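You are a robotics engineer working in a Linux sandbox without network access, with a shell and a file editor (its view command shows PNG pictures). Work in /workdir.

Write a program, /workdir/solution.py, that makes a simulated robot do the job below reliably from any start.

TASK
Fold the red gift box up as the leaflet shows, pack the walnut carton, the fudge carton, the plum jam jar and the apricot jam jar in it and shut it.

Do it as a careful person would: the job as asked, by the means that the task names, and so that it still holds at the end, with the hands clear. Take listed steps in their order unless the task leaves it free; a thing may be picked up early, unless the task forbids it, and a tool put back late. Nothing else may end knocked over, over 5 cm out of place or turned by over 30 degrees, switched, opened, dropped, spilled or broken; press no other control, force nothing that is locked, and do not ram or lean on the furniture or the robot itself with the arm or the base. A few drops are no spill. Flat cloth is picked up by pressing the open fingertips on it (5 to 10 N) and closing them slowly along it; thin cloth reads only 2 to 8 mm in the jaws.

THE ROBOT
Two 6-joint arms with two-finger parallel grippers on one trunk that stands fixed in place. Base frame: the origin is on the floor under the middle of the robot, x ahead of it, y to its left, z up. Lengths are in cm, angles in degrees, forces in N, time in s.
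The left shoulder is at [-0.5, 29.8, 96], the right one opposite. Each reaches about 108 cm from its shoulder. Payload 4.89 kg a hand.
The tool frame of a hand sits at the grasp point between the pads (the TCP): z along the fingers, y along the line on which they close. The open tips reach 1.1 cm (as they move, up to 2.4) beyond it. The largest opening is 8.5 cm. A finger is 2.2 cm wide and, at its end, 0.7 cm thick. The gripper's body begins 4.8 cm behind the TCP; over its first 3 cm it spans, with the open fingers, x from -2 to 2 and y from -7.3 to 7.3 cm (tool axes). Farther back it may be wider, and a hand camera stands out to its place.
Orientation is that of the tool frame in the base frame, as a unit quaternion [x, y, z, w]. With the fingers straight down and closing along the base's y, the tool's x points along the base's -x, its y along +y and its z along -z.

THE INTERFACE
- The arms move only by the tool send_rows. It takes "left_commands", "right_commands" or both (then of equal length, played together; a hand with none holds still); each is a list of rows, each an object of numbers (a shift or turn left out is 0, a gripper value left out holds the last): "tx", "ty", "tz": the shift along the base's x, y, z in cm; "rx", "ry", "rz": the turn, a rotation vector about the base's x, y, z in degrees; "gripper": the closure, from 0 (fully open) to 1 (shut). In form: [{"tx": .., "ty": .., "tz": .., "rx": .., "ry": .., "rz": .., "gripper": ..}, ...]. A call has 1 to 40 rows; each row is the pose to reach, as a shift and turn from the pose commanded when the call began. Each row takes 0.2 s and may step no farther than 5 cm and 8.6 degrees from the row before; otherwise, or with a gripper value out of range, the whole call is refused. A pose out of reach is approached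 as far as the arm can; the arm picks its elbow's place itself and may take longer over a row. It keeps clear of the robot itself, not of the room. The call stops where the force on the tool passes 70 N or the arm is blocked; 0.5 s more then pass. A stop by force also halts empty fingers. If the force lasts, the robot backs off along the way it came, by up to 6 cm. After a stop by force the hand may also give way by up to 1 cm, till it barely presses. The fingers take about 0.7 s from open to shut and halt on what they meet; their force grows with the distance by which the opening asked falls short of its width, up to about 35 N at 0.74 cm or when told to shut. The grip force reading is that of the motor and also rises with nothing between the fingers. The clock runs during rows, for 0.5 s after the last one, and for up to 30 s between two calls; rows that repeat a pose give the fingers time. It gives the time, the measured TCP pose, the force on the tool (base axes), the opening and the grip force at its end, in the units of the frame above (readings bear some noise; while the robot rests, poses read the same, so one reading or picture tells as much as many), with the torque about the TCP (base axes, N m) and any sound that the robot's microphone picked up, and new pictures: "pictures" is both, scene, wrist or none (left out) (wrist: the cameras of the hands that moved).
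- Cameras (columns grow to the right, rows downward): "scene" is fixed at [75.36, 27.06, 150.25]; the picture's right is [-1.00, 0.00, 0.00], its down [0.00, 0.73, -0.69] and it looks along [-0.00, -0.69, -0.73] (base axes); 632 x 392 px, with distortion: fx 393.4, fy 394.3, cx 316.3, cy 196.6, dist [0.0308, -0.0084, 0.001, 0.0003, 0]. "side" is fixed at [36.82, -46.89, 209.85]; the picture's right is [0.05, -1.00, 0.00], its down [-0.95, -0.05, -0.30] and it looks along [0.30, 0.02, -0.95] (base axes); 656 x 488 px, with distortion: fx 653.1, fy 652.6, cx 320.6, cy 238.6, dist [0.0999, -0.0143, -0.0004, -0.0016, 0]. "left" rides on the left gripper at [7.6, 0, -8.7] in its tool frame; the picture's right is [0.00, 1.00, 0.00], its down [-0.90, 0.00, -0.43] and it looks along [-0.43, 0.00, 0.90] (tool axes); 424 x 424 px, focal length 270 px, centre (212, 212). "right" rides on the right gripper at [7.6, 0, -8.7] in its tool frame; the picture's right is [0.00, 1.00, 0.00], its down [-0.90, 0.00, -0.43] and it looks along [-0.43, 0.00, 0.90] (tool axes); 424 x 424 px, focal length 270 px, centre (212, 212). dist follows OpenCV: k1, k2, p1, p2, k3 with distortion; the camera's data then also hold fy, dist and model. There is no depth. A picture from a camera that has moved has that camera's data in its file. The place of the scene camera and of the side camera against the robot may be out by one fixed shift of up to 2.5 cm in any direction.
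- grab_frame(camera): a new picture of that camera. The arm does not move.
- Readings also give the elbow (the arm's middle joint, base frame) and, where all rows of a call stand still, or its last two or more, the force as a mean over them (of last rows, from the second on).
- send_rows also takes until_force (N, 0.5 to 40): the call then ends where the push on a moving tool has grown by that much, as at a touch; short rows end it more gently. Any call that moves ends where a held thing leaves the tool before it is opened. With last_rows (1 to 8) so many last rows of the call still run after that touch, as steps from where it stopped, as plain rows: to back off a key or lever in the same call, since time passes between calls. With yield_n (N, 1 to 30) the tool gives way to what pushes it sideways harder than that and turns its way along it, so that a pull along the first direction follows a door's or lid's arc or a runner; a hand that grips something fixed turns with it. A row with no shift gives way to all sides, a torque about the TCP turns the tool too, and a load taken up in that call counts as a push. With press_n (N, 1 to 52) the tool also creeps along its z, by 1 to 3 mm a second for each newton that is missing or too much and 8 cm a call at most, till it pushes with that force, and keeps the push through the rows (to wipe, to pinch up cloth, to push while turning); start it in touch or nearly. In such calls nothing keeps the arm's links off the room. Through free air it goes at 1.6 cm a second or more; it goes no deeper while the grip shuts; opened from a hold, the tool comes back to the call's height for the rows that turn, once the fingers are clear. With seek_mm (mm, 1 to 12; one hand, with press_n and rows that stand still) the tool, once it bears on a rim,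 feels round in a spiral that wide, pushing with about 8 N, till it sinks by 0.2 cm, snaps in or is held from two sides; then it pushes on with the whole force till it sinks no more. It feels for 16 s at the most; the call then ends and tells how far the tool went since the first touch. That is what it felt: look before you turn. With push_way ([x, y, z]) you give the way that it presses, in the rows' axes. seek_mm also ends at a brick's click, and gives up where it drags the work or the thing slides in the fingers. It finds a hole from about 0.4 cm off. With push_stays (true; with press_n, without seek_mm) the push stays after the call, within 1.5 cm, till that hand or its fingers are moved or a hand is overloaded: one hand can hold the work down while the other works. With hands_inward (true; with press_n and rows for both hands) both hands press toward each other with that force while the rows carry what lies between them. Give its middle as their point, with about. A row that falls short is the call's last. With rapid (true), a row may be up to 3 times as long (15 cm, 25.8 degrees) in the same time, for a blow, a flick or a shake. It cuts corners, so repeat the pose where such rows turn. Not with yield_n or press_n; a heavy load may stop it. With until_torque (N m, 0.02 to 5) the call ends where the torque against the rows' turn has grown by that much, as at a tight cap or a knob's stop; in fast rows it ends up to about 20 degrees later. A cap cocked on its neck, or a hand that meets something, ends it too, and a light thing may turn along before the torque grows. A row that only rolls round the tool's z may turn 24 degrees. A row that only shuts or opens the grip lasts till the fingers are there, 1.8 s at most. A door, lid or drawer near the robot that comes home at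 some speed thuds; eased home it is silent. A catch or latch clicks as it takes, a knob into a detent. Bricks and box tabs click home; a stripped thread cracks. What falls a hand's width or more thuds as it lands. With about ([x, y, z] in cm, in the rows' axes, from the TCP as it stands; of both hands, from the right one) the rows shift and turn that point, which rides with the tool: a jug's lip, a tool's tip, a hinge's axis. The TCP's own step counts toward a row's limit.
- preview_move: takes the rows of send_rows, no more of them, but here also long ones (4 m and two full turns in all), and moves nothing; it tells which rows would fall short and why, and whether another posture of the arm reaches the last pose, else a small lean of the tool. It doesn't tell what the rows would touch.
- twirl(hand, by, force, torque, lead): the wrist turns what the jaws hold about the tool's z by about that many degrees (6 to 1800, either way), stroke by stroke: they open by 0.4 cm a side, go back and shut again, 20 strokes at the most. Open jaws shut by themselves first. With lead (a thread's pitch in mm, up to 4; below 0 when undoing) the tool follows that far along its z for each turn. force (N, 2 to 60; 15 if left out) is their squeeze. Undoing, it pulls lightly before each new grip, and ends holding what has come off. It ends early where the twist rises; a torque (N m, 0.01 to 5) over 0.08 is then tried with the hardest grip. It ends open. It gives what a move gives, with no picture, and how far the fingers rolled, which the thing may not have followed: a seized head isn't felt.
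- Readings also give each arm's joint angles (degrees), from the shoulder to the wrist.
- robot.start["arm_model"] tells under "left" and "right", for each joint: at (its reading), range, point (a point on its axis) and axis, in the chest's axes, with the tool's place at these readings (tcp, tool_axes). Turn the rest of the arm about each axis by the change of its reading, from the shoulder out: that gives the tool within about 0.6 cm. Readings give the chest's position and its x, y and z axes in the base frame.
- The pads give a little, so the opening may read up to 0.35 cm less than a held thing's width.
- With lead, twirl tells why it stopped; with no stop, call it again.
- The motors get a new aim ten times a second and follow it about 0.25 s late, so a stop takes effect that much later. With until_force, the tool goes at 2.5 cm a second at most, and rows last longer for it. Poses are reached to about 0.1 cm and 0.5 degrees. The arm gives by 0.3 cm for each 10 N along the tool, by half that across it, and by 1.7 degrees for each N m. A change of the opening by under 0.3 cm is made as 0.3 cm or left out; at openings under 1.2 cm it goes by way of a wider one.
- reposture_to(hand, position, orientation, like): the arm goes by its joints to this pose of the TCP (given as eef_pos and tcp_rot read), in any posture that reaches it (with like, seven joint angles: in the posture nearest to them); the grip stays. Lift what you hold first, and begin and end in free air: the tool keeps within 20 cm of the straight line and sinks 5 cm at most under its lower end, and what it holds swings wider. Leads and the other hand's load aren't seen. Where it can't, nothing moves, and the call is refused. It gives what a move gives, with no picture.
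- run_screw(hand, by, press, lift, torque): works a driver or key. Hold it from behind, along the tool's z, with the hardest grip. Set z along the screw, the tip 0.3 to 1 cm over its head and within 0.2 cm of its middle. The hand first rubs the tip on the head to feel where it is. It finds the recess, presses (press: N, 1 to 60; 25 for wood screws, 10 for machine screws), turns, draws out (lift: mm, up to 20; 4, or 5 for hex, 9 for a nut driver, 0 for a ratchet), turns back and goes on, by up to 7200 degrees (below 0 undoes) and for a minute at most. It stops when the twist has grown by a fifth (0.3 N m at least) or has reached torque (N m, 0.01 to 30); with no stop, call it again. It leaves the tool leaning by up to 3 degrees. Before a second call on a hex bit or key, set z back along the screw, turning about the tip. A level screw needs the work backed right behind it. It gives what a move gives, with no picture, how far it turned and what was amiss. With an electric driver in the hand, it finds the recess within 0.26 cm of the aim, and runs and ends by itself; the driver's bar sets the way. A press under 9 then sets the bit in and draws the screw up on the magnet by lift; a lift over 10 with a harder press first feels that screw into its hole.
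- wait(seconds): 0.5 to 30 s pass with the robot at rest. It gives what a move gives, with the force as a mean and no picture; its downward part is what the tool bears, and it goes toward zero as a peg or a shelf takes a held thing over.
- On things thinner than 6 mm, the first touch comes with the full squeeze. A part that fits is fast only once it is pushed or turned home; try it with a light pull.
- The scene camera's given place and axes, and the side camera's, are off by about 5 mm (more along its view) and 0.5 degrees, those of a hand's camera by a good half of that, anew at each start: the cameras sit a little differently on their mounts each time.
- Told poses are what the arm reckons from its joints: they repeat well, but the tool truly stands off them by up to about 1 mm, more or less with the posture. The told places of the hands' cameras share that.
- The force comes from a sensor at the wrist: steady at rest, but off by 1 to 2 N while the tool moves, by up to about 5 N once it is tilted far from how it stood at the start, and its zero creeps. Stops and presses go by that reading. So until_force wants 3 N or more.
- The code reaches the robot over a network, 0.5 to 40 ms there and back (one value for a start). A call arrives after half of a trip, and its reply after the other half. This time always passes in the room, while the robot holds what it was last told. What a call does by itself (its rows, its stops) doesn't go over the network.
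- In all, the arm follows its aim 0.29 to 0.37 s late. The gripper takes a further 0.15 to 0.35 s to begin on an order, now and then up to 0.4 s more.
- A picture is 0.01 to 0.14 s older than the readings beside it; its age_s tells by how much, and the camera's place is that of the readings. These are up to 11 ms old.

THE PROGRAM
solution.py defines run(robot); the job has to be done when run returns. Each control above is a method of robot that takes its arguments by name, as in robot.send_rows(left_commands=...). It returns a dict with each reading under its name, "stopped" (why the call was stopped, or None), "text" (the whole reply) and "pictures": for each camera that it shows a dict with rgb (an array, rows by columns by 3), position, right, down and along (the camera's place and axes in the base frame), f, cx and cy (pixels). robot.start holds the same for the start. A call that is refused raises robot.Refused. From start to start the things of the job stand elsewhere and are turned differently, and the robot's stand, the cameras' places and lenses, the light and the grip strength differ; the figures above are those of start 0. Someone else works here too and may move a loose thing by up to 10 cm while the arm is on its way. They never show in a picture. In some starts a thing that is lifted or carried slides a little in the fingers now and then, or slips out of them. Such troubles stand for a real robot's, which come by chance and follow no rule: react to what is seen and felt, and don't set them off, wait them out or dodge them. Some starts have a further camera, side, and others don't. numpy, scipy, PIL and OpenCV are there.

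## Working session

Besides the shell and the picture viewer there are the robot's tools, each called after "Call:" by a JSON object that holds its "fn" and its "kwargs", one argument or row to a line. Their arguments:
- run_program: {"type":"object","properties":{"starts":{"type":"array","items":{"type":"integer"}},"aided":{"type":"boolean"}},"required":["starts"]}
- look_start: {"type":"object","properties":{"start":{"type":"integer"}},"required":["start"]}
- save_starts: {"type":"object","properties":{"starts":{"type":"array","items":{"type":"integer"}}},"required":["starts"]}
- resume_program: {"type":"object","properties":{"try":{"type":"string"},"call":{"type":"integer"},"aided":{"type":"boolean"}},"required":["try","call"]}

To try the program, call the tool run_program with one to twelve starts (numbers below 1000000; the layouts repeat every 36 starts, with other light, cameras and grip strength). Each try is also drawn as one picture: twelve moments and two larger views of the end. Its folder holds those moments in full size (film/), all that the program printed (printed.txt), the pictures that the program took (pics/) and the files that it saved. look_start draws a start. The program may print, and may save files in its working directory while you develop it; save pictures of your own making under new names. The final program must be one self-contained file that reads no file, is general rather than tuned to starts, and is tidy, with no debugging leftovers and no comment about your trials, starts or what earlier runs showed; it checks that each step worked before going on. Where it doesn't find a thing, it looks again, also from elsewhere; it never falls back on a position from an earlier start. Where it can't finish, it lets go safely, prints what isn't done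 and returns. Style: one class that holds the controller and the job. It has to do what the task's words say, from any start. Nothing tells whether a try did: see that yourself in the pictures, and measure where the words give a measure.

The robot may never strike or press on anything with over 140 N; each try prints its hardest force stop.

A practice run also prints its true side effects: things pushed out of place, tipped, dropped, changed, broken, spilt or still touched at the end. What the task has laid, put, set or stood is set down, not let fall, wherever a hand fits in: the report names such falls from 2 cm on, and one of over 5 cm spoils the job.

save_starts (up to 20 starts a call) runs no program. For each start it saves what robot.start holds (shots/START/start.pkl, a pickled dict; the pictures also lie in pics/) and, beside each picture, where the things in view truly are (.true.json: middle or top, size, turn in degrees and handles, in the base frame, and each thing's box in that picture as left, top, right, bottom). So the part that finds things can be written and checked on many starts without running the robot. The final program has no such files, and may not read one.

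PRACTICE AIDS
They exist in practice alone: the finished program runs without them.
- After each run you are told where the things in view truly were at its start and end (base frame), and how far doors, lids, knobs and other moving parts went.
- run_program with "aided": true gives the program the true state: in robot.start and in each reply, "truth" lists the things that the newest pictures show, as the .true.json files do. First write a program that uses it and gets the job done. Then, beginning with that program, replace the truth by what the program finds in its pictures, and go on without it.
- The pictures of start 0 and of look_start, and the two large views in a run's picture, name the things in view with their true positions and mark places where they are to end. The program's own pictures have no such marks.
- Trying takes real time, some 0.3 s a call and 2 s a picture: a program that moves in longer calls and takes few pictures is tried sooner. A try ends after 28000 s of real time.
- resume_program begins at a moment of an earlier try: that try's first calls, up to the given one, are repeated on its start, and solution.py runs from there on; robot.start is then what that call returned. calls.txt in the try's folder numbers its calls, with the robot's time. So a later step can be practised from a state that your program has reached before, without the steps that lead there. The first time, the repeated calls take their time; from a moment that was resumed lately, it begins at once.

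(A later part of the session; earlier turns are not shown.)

```bash
cd /workdir; grep -v '   \. ' runs/042_start3/log.txt | tail -22 | cut -c1-200; grep -B4 -A1 'LEFT-TOOL' runs/042_start3/log.txt | tail -12 | cut -c1-170; sed -n '/> pick walnut/,/> slide_blank/p' runs/062_start118/log.txt | grep -v '   \. ' | head -8 | cut -c1-160; for s in 108 110; do sed -n '/!! lift_in/,/push_to_wall/p' runs/062_start$s/log.txt | grep -v '   \. ' | cut -c1-160; done
```

```text
#480 0s > shut
#480 0s > move_tray
#492 838s SEE 0.88 [ 72.69 -22.07   0.2 ] ([72.7, -22.0], 0.0) fw=90/90 bw=90/89 lfe=90 lbe=90 low=90/90 lr=90/93 liw=90/86 rfe=90 rbe=90 row=90/90 rr=90/89 riw=90/90
#492 838s > crease_tuck
#502 858s SEE 0.84 [ 72.78 -22.12   0.25] ([72.8, -22.0], 0.0) fw=90 bw=90 t=89/60 lfe=90 lbe=90 low=90/90 lr=90/93 liw=90/86 rfe=90 rbe=90 row=90/90 rr=90/89 riw=90/90
#502 858s > start_wings
#517 893s SEE 0.75 [ 71.98 -22.31   1.17] ([72.0, -22.2], 1.0) fw=90 bw=90 lid=26/24 t=89/60 lfe=90 lbe=90 low=90/90 lr=90/93 liw=90/86 lw=91/81 rfe=90 rbe=90 row=90/90 rr=90/89 riw=90/91 rw=89/82
#517 893s > start_wings
#532 928s SEE 0.83 [ 70.86 -22.45   2.36] ([70.9, -22.4], 2.0) fw=90 bw=90 lid=26/24 t=58/59 lfe=90 lbe=90 low=90/90 lr=90/94 liw=90/86 lw=84/81 rfe=90 rbe=90 row=90/90 rr=90/90 riw=90/90 rw=84/82
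#532 928s > start_wings
#547 961s SEE 0.82 [ 69.66 -22.6    3.04] ([69.7, -22.5], 3.0) fw=90 bw=90 lid=26/24 t=56/59 lfe=90 lbe=90 low=90/90 lr=90/94 liw=90/85 lw=90/81 rfe=90 rbe=90 row=90/90 rr=90/90 riw=90/89 rw=83/81
#547 961s > start_wings
#565 995s SEE 0.83 [ 67.2  -22.85   4.61] ([67.2, -22.8], 4.0) fw=90 bw=90 lid=29/27 t=56/59 lfe=90 lbe=90 low=90/90 lr=90/94 liw=90/85 lw=85/83 rfe=90 rbe=90 row=90/90 rr=90/91 riw=90/88 rw=97/84
#565 995s !! shut could not fold the wings in: the check failed
#26 44s > pick walnut carton 14
#33 53s SPOT walnut carton [ 84.6   -5.72 -19.96] ([84.5, -5.6, 75.1], -20.0, 0)
#42 64s SPOT walnut carton False ([78.8, 1.6, 75.1], -22.0, 0)
#42 64s > search walnut carton
#45 68s SPOT walnut carton [ 78.93   1.59 -22.94] ([78.8, 1.6, 75.1], -22.0, 0)
#49 71s SPOT walnut carton [ 78.92   1.45 -21.71] ([78.8, 1.6, 75.1], -22.0, 0)
#57 90s > make_tray
#57 90s > close_right_side
#392 719s !! lift_in the load slipped out of the fingers
#392 719s > let_go
#402 731s SEE 0.87 [ 73.1  -21.93   0.28] ([72.9, -21.9], 0.0)
#402 731s > put_in walnut carton
#402 731s > lift_in walnut carton 0.4 2.3
#405 735s > pick walnut carton 14
#409 738s SPOT walnut carton False ([71.2, -43.0, 75.1], 0.0, 0)
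#409 738s > search walnut carton
#412 741s SPOT walnut carton False ([71.2, -43.0, 75.1], 0.0, 0)
#414 743s SPOT walnut carton [ 71.54 -42.95   0.52] ([71.2, -43.0, 75.1], 0.0, 0)
#418 746s SPOT walnut carton [ 71.47 -42.94   0.33] ([71.2, -43.0, 75.1], 0.0, 0)
#428 766s > push_to_wall walnut carton
#408 763s !! lift_in the load slipped out of the fingers
#408 763s > let_go
#418 774s SEE 0.91 [ 73.09 -22.02   0.55] ([72.9, -21.9], 0.0)
#418 774s > put_in walnut carton
#418 774s > lift_in walnut carton 0.4 2.3
#421 778s > pick walnut carton 14
#425 782s SPOT walnut carton False ([71.4, -40.9, 75.1], 1.0, 0)
#425 782s > search walnut carton
#428 786s SPOT walnut carton False ([71.4, -40.9, 75.1], 1.0, 0)
#430 787s SPOT walnut carton [ 71.55 -40.87   1.48] ([71.4, -40.9, 75.1], 1.0, 0)
#434 791s SPOT walnut carton [ 71.56 -40.92   0.7 ] ([71.4, -40.9, 75.1], 1.0, 0)
#444 812s > push_to_wall walnut carton
```

```bash
cd /workdir; ls; wc -l src/*
```

```text
__pycache__
dev
dev_aided_backup
pics
runs
shots
solution.py
src
start0
tools
view
  127 src/a_head.py
  160 src/b_motion.py
  305 src/c_vision.py
  603 src/d_job.py
   74 src/z_debug.py
 1269 total
```

```bash
cd /workdir; cat src/a_head.py src/b_motion.py
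```

```text
"""Folds the red gift box, packs two cartons and two jam jars in it and shuts it.

Lengths are in cm, angles in degrees, forces in N. The box has its own frame: its origin is
on the table under the middle of the bottom, u runs toward the lid, v to the left and w up.
"""
import math
import re

import cv2
import numpy as np
from scipy.optimize import least_squares
from scipy.spatial.transform import Rotation

LEFT, RIGHT = 'left', 'right'
HANDS = (LEFT, RIGHT)
SIDE = {LEFT: 1, RIGHT: -1}
OTHER = {LEFT: RIGHT, RIGHT: LEFT}
X, Y, Z = np.eye(3)
DOWN = np.diag([-1.0, 1.0, -1.0])

STILL = (None,)
OPEN, SHUT = 8.52, 0.0

TIP = 2.42                                  # the shut fingertips beyond the TCP
FINGER = 1.1                                # half a finger's width
STIFFNESS = np.array([66.0, 66.0, 33.0])    # of the arm along the tool's axes, N per cm
CAMERA_AT = np.array([7.6, 0.0, -8.7])      # a hand's camera in its tool frame
CAMERA_AXES = Rotation.from_euler('zy', [90, -25.5], degrees=True).as_matrix()

TABLE = 74.0
CARD = 0.27
HALF = CARD / 2
WORK_PLACE = dict(x=68.0, y=-23.0, yaw=0.0)  # where both arms reach all of the blank
TRAY_PLACE = dict(x=73.0, y=-22.0, yaw=0.0)  # where both have room in front of the lid
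STAND_BY = {LEFT: np.array([55.0, 25.0, 104.0]), RIGHT: np.array([58.0, -55.0, 104.0])}
SHELF = [np.array([x, y], float) for y in (-78, -69) for x in (65, 74, 83)]  # spots for goods that are in the way

# Sights that cover the table: the camera's place, the point it looks at and its roll.
SURVEY = [
    ((66, -50, 116), (86, -52, TABLE), 0),
    ((78, -24, 116), (80, -42, TABLE), -75),
    ((66, -18, 114), (92, -12, TABLE), 0),
    ((68, -42, 116), (80, -15, TABLE), 75),
    ((68, -32, 116), (86, -32, TABLE), 0),
]

# Where the hands' cameras go, from the middle of the box, to see its flaps.
BLANK_EYES = {LEFT: (-6, 20, 38), RIGHT: (-6, -20, 38)}
TRAY_EYES = {LEFT: (-12, 20, 40), RIGHT: (-12, -20, 40)}
LID_EYES = {LEFT: (-7, 26, 33), RIGHT: (-20, -8, 34)}


def vec(*values):
    return np.array(values, float)


def unit(v):
    return np.asarray(v, float) / np.linalg.norm(v)


def heading(angle):
    return vec(math.cos(math.radians(angle)), math.sin(math.radians(angle)))


def turn(axis, angle):
    """Rotation matrix about an axis."""
    return cv2.Rodrigues(unit(axis) * math.radians(angle))[0]


def tool_axes(fingers, closing):
    """Tool orientation from the direction of the fingers and the line on which they close."""
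    z = unit(fingers)
    y = unit(closing - z * (closing @ z))
    return np.column_stack([np.cross(y, z), y, z])


def tip_length(gap):
    """How far the fingertips reach beyond the TCP at an opening."""
    return math.sqrt(5.7 ** 2 - (gap / 2 - 0.55) ** 2) - 3.25


def closure(gap):
    return float(np.interp(gap, [0, 2.08, 4.28, 6.4, 8.52], [1, 0.75, 0.5, 0.25, 0]))


def cutting_plan():
    """The flat blank: panel -> (parent, point on the crease, outward direction, outline)."""
    def mirror(points):
        return points + [(u, -v) for u, v in points[::-1]]

    plan = {
        'bottom': (None, None, None, mirror([(-6.15, 9.8), (6.15, 9.8)])),
        'front wall': ('bottom', (-6.15, 0), (-1, 0), mirror([(-6.15, 9.5), (-12.7, 9.5)])),
        'back wall': ('bottom', (6.15, 0), (1, 0), mirror([(6.15, 9.5), (12.7, 9.5)])),
        'lid': ('back wall', (12.7, 0), (1, 0), mirror([(12.7, 8.7), (24.7, 8.7)])),
        'tuck': ('lid', (24.7, 0), (1, 0), mirror([(24.7, 8.2), (28.6, 8.2), (30.0, 7.6), (30.6, 6.2)])),
    }
    ear = [(6.4, 9.5), (12.45, 9.5), (12.25, 12.7), (10.9, 15.15), (6.4, 15.15)]
    wing = [(12.9, 8.7), (13.7, 10.7), (15.65, 12.7), (18.1, 14.35), (21.9, 14.35), (24.0, 8.7)]
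    for hand, s in SIDE.items():
        for name, parent, crease, outline in (
                ('front ear', 'front wall', 9.5, [(-u, v) for u, v in ear]),
                ('back ear', 'back wall', 9.5, ear),
                ('outer wall', 'bottom', 9.8, [(-6.25, 9.8), (6.25, 9.8), (6.25, 16.43), (-6.25, 16.43)]),
                ('rim', f'{hand} outer wall', 16.43, [(-6.25, 16.43), (6.25, 16.43), (6.25, 17.12), (-6.25, 17.12)]),
                ('inner wall', f'{hand} rim', 17.12, [(-5.8, 17.12), (5.8, 17.12), (5.55, 23.45), (-5.55, 23.45)]),
                ('wing', 'lid', 8.7, wing)):
            plan[f'{hand} {name}'] = (parent, (0, crease * s), (0, s), [(u, v * s) for u, v in outline])
    return plan


PANELS = cutting_plan()
FLAPS = [name for name in PANELS if name != 'bottom']
TRAY = [name for name in FLAPS if name.split()[-1] in ('wall', 'ear', 'rim')]
PLACE = ['x', 'y', 'yaw']

# name -> (range of hues, least saturations to try, size, height at which the colour begins)
GOODS = {
    'walnut carton': ((80, 170), (0.2, 0.13, 0.08), (7.5, 4.5, 2.2), 0.0),
    'fudge carton': ((31, 65), (0.45, 0.36, 0.28), (7.5, 4.5, 2.2), 0.0),
    'plum jam jar': ((250, 310), (0.28, 0.18), (4.2, 4.2, 4.1), 3.1),
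    'apricot jam jar': ((13, 35), (0.6, 0.5, 0.4), (4.2, 4.2, 4.1), 2.4),
}
PACKED_AT = dict(zip(GOODS, ((0.4, 5.2), (0.4, -5.2), (2.8, 0.0), (-2.0, 0.0))))  # (u, v) in the box


class GiftBoxPacker:
    """Arm control, sight and the job. A step that goes wrong raises RuntimeError."""

    def __init__(self, robot):
        self.robot = robot
        self.reply = robot.start
        self.aims = {hand: self.pose(hand) for hand in HANDS}
        self.mounts = {hand: np.zeros(6) for hand in HANDS}
        self.box = None
        self.locked = {}
        self.goods = {}
        self.pressing = {}
        self.carrying = False
        self.heard = ''

    # ------------------------------------------------------------ arms

    def pose(self, hand):
        return vec(*self.reply[f'{hand}_eef_pos']), Rotation.from_quat(self.reply[f'{hand}_tcp_rot']).as_matrix()

    def force(self, hand):
        return vec(*self.reply[f'{hand}_contact_force'])

    def gap(self, hand):
        return self.reply[f'{hand}_finger_gap']

    def pushed_for(self, hand):
        """The pose that a loaded arm is aiming at."""
        position, axes = self.pose(hand)
        return position - axes @ (self.force(hand) @ axes / STIFFNESS), axes

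    def interpolate(self, ways, step, twist):
        """Cuts waypoints (position, axes, opening; None keeps the last) into rows, in time for all hands."""
        poses = {hand: [(*self.aims[hand], None)] for hand in ways}
        for targets in zip(*ways.values()):
            legs = []
            for hand, target in zip(ways, targets):
                position, axes, gap = (*target, None, None)[:3]
                start, start_axes, _ = poses[hand][-1]
                shift = np.zeros(3) if position is None else position - start
                spin = np.zeros(3) if axes is None else Rotation.from_matrix(axes @ start_axes.T).as_rotvec()
                legs.append((hand, start, start_axes, shift, spin, gap))
            count = max(math.ceil(max(np.linalg.norm(shift) / step, np.degrees(np.linalg.norm(spin)) / twist, 1) - 1e-6)
                        for _, _, _, shift, spin, _ in legs)
            for hand, start, start_axes, shift, spin, gap in legs:
                poses[hand] += [(start + shift * k / count, cv2.Rodrigues(spin * k / count)[0] @ start_axes, gap)
                                for k in range(1, count + 1)]
        return {hand: way[1:] for hand, way in poses.items()}

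    def row(self, hand, position, axes, gap=None):
        start, start_axes = self.aims[hand]
        spin = Rotation.from_matrix(axes @ start_axes.T).as_rotvec(degrees=True)
        row = dict(zip(('tx', 'ty', 'tz', 'rx', 'ry', 'rz'), map(float, (*(position - start), *spin))))
        return row if gap is None else {**row, 'gripper': closure(gap)}

    def play(self, ways, step=4.0, twist=8.0, **options):
        """Moves hands through their waypoints together. True if it ended early at a touch."""
        poses = self.interpolate(ways, step, twist)
        self.pressing = {hand: force for hand, force in self.pressing.items() if hand not in ways}
        part = {hand: way[:36] for hand, way in poses.items()}
        self.reply = self.robot.send_rows(
            **{f'{hand}_commands': [self.row(hand, *pose) for pose in way] for hand, way in part.items()}, **options)
        stopped, text = self.reply['stopped'], self.reply['text']
        self.heard += ' '.join(re.findall(r'heard: .*', text))
        short = 'out of reach' in text
        for hand, way in part.items():
            if stopped or short:
                self.aims[hand] = self.pose(hand)
            else:
                self.aims[hand] = self.pushed_for(hand) if 'press_n' in options else way[-1][:2]
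        done = 36
        if short:
            raise RuntimeError('a pose was out of reach')
        if stopped and 'left the tool' in stopped:
            if self.carrying:
                raise RuntimeError('the load slipped out of the fingers')
            done = int(re.search(r'row (\d+)', stopped).group(1))
            poses = {hand: way if done < len(way) else way + way[-1:] for hand, way in poses.items()}
            for hand, force in list(self.pressing.items()):
                self.hold_down(hand, force)
        elif stopped and 'changed by' in stopped:
            return True
        elif stopped:
            raise RuntimeError('the arm met something')
        rest = {hand: way[done:] for hand, way in poses.items()}
        return all(rest.values()) and self.play(rest, step, twist, **options)

    def move(self, hand, *way, **options):
        return self.play({hand: way}, **options)

    def grip(self, hand, gap):
        self.move(hand, (None, None, gap))

    def reach(self, targets, **options):
        """Moves through free air to {hand: (position, axes[, opening])} and makes sure of arriving."""
        self.play({hand: [target, STILL] for hand, target in targets.items()}, **options)
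        for _ in range(4):
            poses = {hand: self.pose(hand) for hand in targets}
            late = {hand: target for hand, target in targets.items()
                    if np.linalg.norm(poses[hand][0] - target[0]) > 0.12
                    or Rotation.from_matrix(poses[hand][1] @ target[1].T).magnitude() > math.radians(0.8)}
            if not late:
                return
            if any(np.linalg.norm(self.force(hand)) > 12 for hand in late):
                raise RuntimeError('the arm met something')
            self.play({hand: [STILL] * 3 for hand in late})
            self.aims.update({hand: self.pose(hand) for hand in late})
            self.play({hand: [target, STILL] for hand, target in late.items()})
        if any(np.linalg.norm(self.pose(hand)[0] - target[0]) > 0.4 for hand, target in targets.items()):
            raise RuntimeError('the arm did not arrive')

    def rise(self, hand, height):
        position = self.aims[hand][0]
        if position[2] < TABLE + height - 0.1:
            self.move(hand, (vec(*position[:2], TABLE + height),))

    def travel(self, hand, position, axes, gap=None, height=14):
        """Up to a height over the table, across, and straight down to a pose."""
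        self.rise(hand, height)
        self.reach({hand: (vec(*position[:2], max(position[2], TABLE + height)), axes, gap)})
        self.reach({hand: (position, axes)}, step=3.0)

    def back_off(self, hand, distance):
        position, axes = self.aims[hand]
        self.move(hand, (position - distance * axes[:, 2],))

    def press_down(self, hand, force, gap=None, rows=7, **options):
        self.move(hand, *[(None, None, gap)] * rows, press_n=force, push_way=[0, 0, -1], **options)

    def hold_down(self, hand, force, gap=None):
        """Presses down and keeps the push while the other hand works."""
        self.press_down(hand, force, gap, push_stays=True)
        self.pressing[hand] = force

    def bear_on(self, hand, way, force, travel):
        """Inches sideways till the hand pushes with about that force; False if it meets nothing."""
        unloaded, start = self.force(hand), self.aims[hand][0]
        while (self.aims[hand][0] - start) @ way < travel:
            missing = force - (unloaded - self.force(hand)) @ way
            if missing < 0.15 * force:
                return True
            self.move(hand, (self.aims[hand][0] + way * (missing / STIFFNESS[0] + 0.02),), STILL)
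        return False

    def lift_off(self, hand, height=14):
        """Ends a press and takes the hand up."""
        self.move(hand, (self.pose(hand)[0] + 0.6 * Z,), STILL)
        self.aims[hand] = self.pose(hand)
        self.rise(hand, height)

    def stand_by(self, hand):
        """Takes a hand out of the other one's way."""
        self.rise(hand, 24)
        self.reach({hand: (STAND_BY[hand], DOWN, OPEN)})

    def can_reach(self, hand, *poses):
        text = self.robot.preview_move(**{f'{hand}_commands': [self.row(hand, *pose) for pose in poses]})['text']
        return 'short by' not in text

    def dwell(self, seconds):
        self.reply = self.robot.wait(seconds=seconds)
```

```bash
cd /workdir; cat src/c_vision.py
```

```text
    # ------------------------------------------------------------ model of the box

    def placements(self, box):
        """Rotation and shift that take each panel from the flat blank to the base frame."""
        placed = {'bottom': (turn(Z, box['yaw']), vec(box['x'], box['y'], TABLE + HALF))}
        for name in FLAPS:
            parent, crease, (du, dv), _ = PANELS[name]
            axes, shift = placed[parent]
            fold, pivot = turn(vec(dv, -du, 0), box[name]), vec(*crease, 0)
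            placed[name] = axes @ fold, shift + axes @ (pivot - fold @ pivot)
        return placed

    def on_panel(self, name, u, v, angles):
        """A point of a panel and the panel's axes, with some creases at other angles."""
        axes, shift = self.placements({**self.box, **angles})[name]
        return shift + axes @ vec(u, v, 0), axes

    def box_axes(self):
        return turn(Z, self.box['yaw'])

    def at(self, u, v, w):
        return vec(self.box['x'], self.box['y'], TABLE) + self.box_axes() @ vec(u, v, w)

    # ------------------------------------------------------------ pictures

    def make_view(self, hand, picture):
        """A wrist picture, balanced on its grey parts and split into red, dark and the rest."""
        rgb = np.asarray(picture['rgb'], np.float32)
        high, low = rgb.max(2), rgb.min(2)
        grey = (high - low < 0.25 * high) & (low > 70) & (high < 245)
        if grey.sum() > 500:
            cast = np.median(rgb[grey] / rgb[grey].mean(1, keepdims=True), 0)
            rgb = rgb / cast.astype(np.float32)
        soft = cv2.GaussianBlur(rgb, (0, 0), 0.8)
        hue, saturation, value = cv2.split(cv2.cvtColor(soft, cv2.COLOR_RGB2HSV))
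        saturation[saturation * value < 12] = 0
        red = (saturation > 0.33) & ((hue < 13) | (hue > 340))
        return dict(
            hand=hand, hue=hue, saturation=saturation, red=red, blind=(value < 45) & ~red,
            redness=soft[..., 0] - np.maximum(soft[..., 1], soft[..., 2]),
            position=vec(*picture['position']), f=picture['f'], centre=vec(picture['cx'], picture['cy']) - 0.5,
            axes=np.column_stack([picture['right'], picture['down'], picture['along']]))

    def look(self, sights):
        """Takes the hands' cameras to {hand: (place, point to look at, roll)} and returns their views."""
        targets = {}
        for hand, (eye, target, roll) in sights.items():
            axes = tool_axes(vec(*target) - eye, turn(Z, roll) @ Y) @ turn(Z, 90) @ CAMERA_AXES.T
            targets[hand] = (eye - axes @ CAMERA_AT, axes, OPEN)
            self.rise(hand, 22)
        self.reach(targets)
        return [self.snap(hand) for hand in sights]

    def snap(self, hand):
        return self.make_view(hand, self.robot.grab_frame(camera=hand)['pictures'][hand])

    def camera(self, view, mounts=None):
        """Place and axes of a view's camera, corrected for how it sits on its mount."""
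        mount = (mounts or self.mounts)[view['hand']]
        return view['position'] + view['axes'] @ mount[:3], view['axes'] @ cv2.Rodrigues(np.radians(mount[3:]))[0]

    def project(self, view, points, mounts=None):
        position, axes = self.camera(view, mounts)
        local = (points - position) @ axes
        return view['centre'] + view['f'] * local[..., :2] / np.maximum(local[..., 2:], 1.0)

    def unproject(self, view, pixels, height):
        """Where the rays through some pixels meet a level plane over the table."""
        position, axes = self.camera(view)
        flat = (np.atleast_2d(pixels) - view['centre']) / view['f']
        rays = np.column_stack([flat, np.ones(len(flat))]) @ axes.T
        return position + rays * (TABLE + height - position[2]) / np.minimum(rays[:, 2:], -0.05)

    # ------------------------------------------------------------ finding the box

    def silhouette(self, view, placed, scale=1.0):
        mask = np.zeros([int(n * scale) for n in view['red'].shape], np.uint8)
        outlines = [shift + np.array(PANELS[name][3]) @ axes[:, :2].T for name, (axes, shift) in placed.items()]
        pixels = (self.project(view, np.vstack(outlines)) + 0.5) * scale - 0.5
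        for corners in np.split(pixels, np.cumsum([len(o) for o in outlines])[:-1]):
            cv2.fillConvexPoly(mask, np.round(corners * 8).astype(np.int32), 1, shift=3)
        return mask

    def mismatch(self, views, box):
        """Share of the seen area where the model and the red in the pictures disagree."""
        placed, wrong, total = self.placements(box), 0, 1
        for view in views:
            model = self.silhouette(view, placed, 0.5).astype(bool)
            red, seen = view['red'][::2, ::2], ~view['blind'][::2, ::2]
            wrong += np.count_nonzero((model ^ red) & seen)
            total += np.count_nonzero(red)
        return wrong / total

    def rough_place(self, views, box):
        """Slides and turns the model till it covers the red best."""
        best = self.mismatch(views, box)
        for step in (4, 2, 1, 0.5):
            for _ in range(8):
                trials = [{**box, key: box[key] + sign * step * (3 if key == 'yaw' else 1)}
                          for key in PLACE for sign in (1, -1)]
                scores = [self.mismatch(views, trial) for trial in trials]
                if min(scores) >= best:
                    break
                best, box = min(scores), trials[int(np.argmin(scores))]
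        return box

    def rough_angles(self, views, box, flaps):
        """Tries each flap over its whole range; without clear evidence it keeps its angle."""
        for name in flaps:
            angles = [box[name]] + list(range(0, 105, 8))
            scores = [self.mismatch(views, {**box, name: a}) + 2e-5 * abs(a - box[name]) for a in angles]
            box = {**box, name: angles[int(np.argmin(scores))]}
        return box

    def edge_points(self, view, box, reach):
        """Points on the model's outline with their normals, the red edges found there, and how many show."""
        placed = self.placements(box)
        eye, mask = self.camera(view)[0], self.silhouette(view, placed)
        names, points, tangents = [], [], []
        for name, (axes, shift) in placed.items():
            corners = np.column_stack([PANELS[name][3], np.zeros(len(PANELS[name][3]))])
            local_eye = (eye - shift) @ axes
            for a, b in zip(corners, np.roll(corners, -1, 0)):
                outward = np.cross(b - a, Z)
                outward *= np.sign(outward @ (a - corners.mean(0)))
                face = np.sign(local_eye[2]) * (-1 if outward @ (local_eye - a) > 0 else 1)
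                count = int(np.linalg.norm(b - a) / 0.6)
                for k in range(1, count):
                    names.append(name)
                    points.append(a + (b - a) * k / count + Z * face * HALF)
                    tangents.append(unit(b - a))
        names, points = np.array(names), np.array(points)
        pixels = self.project(view, self.carry_points(placed, names, points))
        along = self.project(view, self.carry_points(placed, names, points + 0.1 * np.array(tangents))) - pixels
        normals = along[:, ::-1] * (1, -1) / (np.linalg.norm(along, axis=1, keepdims=True) + 1e-9)

        def sample(image, offsets):
            grid = (pixels[:, None] + normals[:, None] * np.asarray(offsets)[:, None]).astype(np.float32)
            return cv2.remap(image.astype(np.float32), grid[..., 0], grid[..., 1], cv2.INTER_LINEAR,
                             borderMode=cv2.BORDER_CONSTANT, borderValue=math.nan)

        normals *= np.where(sample(mask, [3]) > 0.5, -1, 1)
        usable = (sample(mask, [-3.5])[:, 0] > 0.5) & (sample(mask, [2, 3.5, 5]).max(1) < 0.5)
        showing = np.count_nonzero(usable & (sample(view['blind'], [-3, 3]).max(1) < 0.5))
        offsets = np.arange(-reach - 2.5, reach + 2.6, 0.5)
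        redness, red, blind = (sample(view[key], offsets) for key in ('redness', 'red', 'blind'))
        drop = np.nan_to_num(redness[:, 3:-7] - redness[:, 7:-3])
        valid = (red[:, :-10] > 0.5) & (red[:, 10:] < 0.5) & (blind[:, 10:] < 0.5)
        best = np.argmax(valid * drop / (1 + (offsets[5:-5] / reach) ** 2), 1)
        rows = np.arange(len(best))
        usable &= valid[rows, best] & (drop[rows, best] > 8)
        inside, outside = redness[rows, best], redness[rows, best + 10]
        window = redness[rows[:, None], best[:, None] + np.arange(11)]
        share = np.clip((window - outside[:, None]) / np.maximum(inside - outside, 1)[:, None], 0, 1)
        found = offsets[best] + 0.5 * (share.sum(1) - 0.5)
        usable &= np.isfinite(found)
        return names[usable], points[usable], normals[usable], (pixels + normals * found[:, None])[usable], showing

    def carry_points(self, placed, names, points):
        carried = np.empty_like(points)
        for name, (axes, shift) in placed.items():
            chosen = names == name
            carried[chosen] = shift + points[chosen] @ axes.T
        return carried

    def fine_fit(self, views, box, flaps, calibrate=False):
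        """Fits place, crease angles and, if asked, the cameras' mounts to the red edges.

        Also gives the share of the outline that agrees, in the view where it is least."""
        keys = PLACE + list(flaps)
        hands = HANDS if calibrate else ()
        prior = np.concatenate([[box[key] for key in keys]] + [np.zeros(6) for _ in hands])
        slack = np.concatenate([[5, 5, 15], np.full(len(flaps), 4.0)] + [[0.1] * 3 + [0.1] * 3 for _ in hands])
        state = np.concatenate([prior[:len(keys)]] + [self.mounts[hand] for hand in hands])

        def unpack(x):
            return {**box, **dict(zip(keys, x))}, {**self.mounts, **dict(zip(hands, x[len(keys):].reshape(-1, 6)))}

        def errors(x):
            trial, mounts = unpack(x)
            placed = self.placements(trial)
            return np.concatenate([
                ((self.project(view, self.carry_points(placed, names, points), mounts) - found) * normals).sum(1)
                for view, (names, points, normals, found, _) in zip(views, edges)])

        for reach, tolerance in ((12, 4), (8, 2), (5, 1), (3, 0.6), (3, 0.6)):
            edges = [self.edge_points(view, unpack(state)[0], reach) for view in views]
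            for _ in range(2):
                error = errors(state)
                slope = np.column_stack([(errors(state + 0.01 * e) - error) / 0.01 for e in np.eye(len(state))])
                weighted = slope.T / (1 + (error / tolerance) ** 2)
                state = state - np.linalg.solve(weighted @ slope + np.diag(slack ** -2.0),
                                                weighted @ error + (state - prior) / slack ** 2)
            self.mounts = unpack(state)[1]
        close = np.split(np.abs(errors(state)) < 2, np.cumsum([len(edge[0]) for edge in edges])[:-1])
        return unpack(state)[0], min((hits.sum() + 1) / (edge[4] + 10) for hits, edge in zip(close, edges))

    def first_guess(self, views):
        """The flat blank, from the middle of the largest red patch and a sweep through all turns."""
        patches = []
        for view in views:
            count, labels, stats, middles = cv2.connectedComponentsWithStats(view['red'].astype(np.uint8))
            patches += [(stats[k, cv2.CC_STAT_AREA], self.unproject(view, middles[k], 0)[0]) for k in range(1, count)]
        if not patches:
            return None
        middle = max(patches, key=lambda patch: patch[0])[1]
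        guesses = []
        for yaw in range(-180, 180, 30):
            x, y = middle[:2] - 5 * heading(yaw)
            guesses.append(self.rough_place(views, dict.fromkeys(FLAPS, 0.0) | dict(x=x, y=y, yaw=yaw)))
        return min(guesses, key=lambda guess: self.mismatch(views, guess))

    def survey(self):
        """Finds the blank and the goods, and how the two cameras sit on their mounts."""
        for lift in (0, 3, 6):
            self.stand_by(RIGHT)
            views = self.look({LEFT: (vec(66, -8, 113 + lift), (82, -26, TABLE), 0)})
            self.stand_by(LEFT)
            for eye, target, roll in SURVEY:
                views += self.look({RIGHT: (vec(*eye) + lift * Z, target, roll)})
            self.mounts = {hand: np.zeros(6) for hand in HANDS}
            guess = self.first_guess(views[-1:]) or self.first_guess(views)
            if guess:
                self.box, agreement = self.fine_fit(views, self.rough_place(views, guess), [], calibrate=True)
                if agreement > 0.7:
                    for name in GOODS:
                        if not self.spot(name, views[1:]):
                            self.search(name)
                    return
        raise RuntimeError('the flat box is not to be seen')

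    def inspect(self, expected=None, eyes=None):
        """Looks at the box and brings its model up to date; expected holds the flaps that were worked on."""
        expected, eyes = expected or {}, eyes or (LID_EYES if self.locked else BLANK_EYES)
        loose = [name for name in FLAPS if name not in self.locked]
        for attempt, offset in enumerate((vec(0, 0, 0), vec(-4, 2, 4), vec(3, -2, 6))):
            middle, target = self.at(0, 0, 0), self.at(6, 0, 6 if self.locked else 0)
            views = self.look({hand: (middle + eye + offset * (1, SIDE[hand], 1), target + 0.15 * eye[1] * Y, 0)
                               for hand, eye in eyes.items()})
            box = {**self.box, **expected, **self.locked}
            for flaps in (expected, loose if attempt else expected):
                box = self.rough_place(views, self.rough_angles(views, box, flaps))
            box, agreement = self.fine_fit(views, box, loose)
            if agreement > 0.62:
                self.box = box
                return views
        raise RuntimeError('the box does not look as it should')

    # ------------------------------------------------------------ finding the goods

    def patches(self, view, name):
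        """Outlines of the whole patches that have the colour of one of the goods."""
        (low, high), saturations = GOODS[name][:2]
        for least in saturations:
            mask = ((view['saturation'] > least) & (view['hue'] > low) & (view['hue'] < high)).astype(np.uint8)
            mask = cv2.morphologyEx(mask, cv2.MORPH_CLOSE, np.ones((3, 3), np.uint8))
            mask = cv2.morphologyEx(mask, cv2.MORPH_OPEN, np.ones((5, 5) if 'jar' in name else (3, 3), np.uint8))
            for contour in cv2.findContours(mask, cv2.RETR_EXTERNAL, cv2.CHAIN_APPROX_NONE)[0]:
                if cv2.contourArea(cv2.convexHull(contour)) > 150 and 1 < contour.min() and contour.max() < len(mask) - 2:
                    yield contour[:, 0].astype(float)

    def find_in_view(self, view, name, floor):
        """Fits a carton's or jar's shape to each patch of its colour: [(misfit, (x, y, yaw))], best first."""
        size, lower = GOODS[name][2:]
        ways = np.array([heading(a) for a in range(0, 360, 15)])
        ring = ways if 'jar' in name else np.array([(1, 1), (1, -1), (-1, -1), (-1, 1)])
        shape = np.array([(*(p * size[:2] / 2), floor + h) for p in ring for h in (lower, size[2])])
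        fits = []
        for pixels in self.patches(view, name):
            support = (pixels @ ways.T).max(0)

            def errors(x):
                corners = self.project(view, shape @ turn(Z, x[2]).T + vec(x[0], x[1], TABLE))
                return np.append((corners @ ways.T).max(0) + x[3] - support, 2 * x[3])

            x, y, _ = self.unproject(view, pixels.mean(0), floor + (lower + size[2]) / 2)[0]
            fit = min((least_squares(errors, [x, y, yaw, 0], max_nfev=15) for yaw in (-60, 0, 60)), key=lambda f: f.cost)
            x, y, yaw, _ = fit.x
            misfit = np.sqrt(np.mean(fit.fun ** 2)) * np.linalg.norm(vec(x, y, TABLE) - view['position']) / view['f']
            if y < 18 and ('jar' in name or self.shows_label(view, vec(x, y, TABLE + floor + size[2]))):
                fits.append((misfit, vec(x, y, (yaw + 90) % 180 - 90 if 'carton' in name else 0)))
        return sorted(fits, key=lambda fit: fit[0])

    def shows_label(self, view, top):
        column, row = np.round(self.project(view, top)).astype(int)
        patch = np.s_[max(row - 4, 0):row + 5, max(column - 4, 0):column + 5]
        return np.count_nonzero((view['saturation'][patch] < 0.3) & ~view['blind'][patch]) > 50

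    def spot(self, name, views, floor=0.0):
        """Notes where one of the goods lies if a view shows it."""
        fits = [fit for view in views for fit in self.find_in_view(view, name, floor) if fit[0] < 0.32]
        if fits:
            self.goods[name] = min(fits, key=lambda fit: fit[0])[1]
        return bool(fits)

    def search(self, name):
        """Looks for one of the goods round the place where it was last seen, then all over the table."""
        sights = list(SURVEY) + [((60, -62, 112), (76, -70, TABLE), 0), ((66, -8, 112), (78, 0, TABLE), 20)]
        if name in self.goods:
            sights.sort(key=lambda sight: np.linalg.norm(self.goods[name][:2] - sight[1][:2]))
        for eye, target, roll in sights:
            if self.spot(name, self.look({RIGHT: (vec(*eye), target, roll)})):
                return
        raise RuntimeError(f'the {name} is not to be seen')
```

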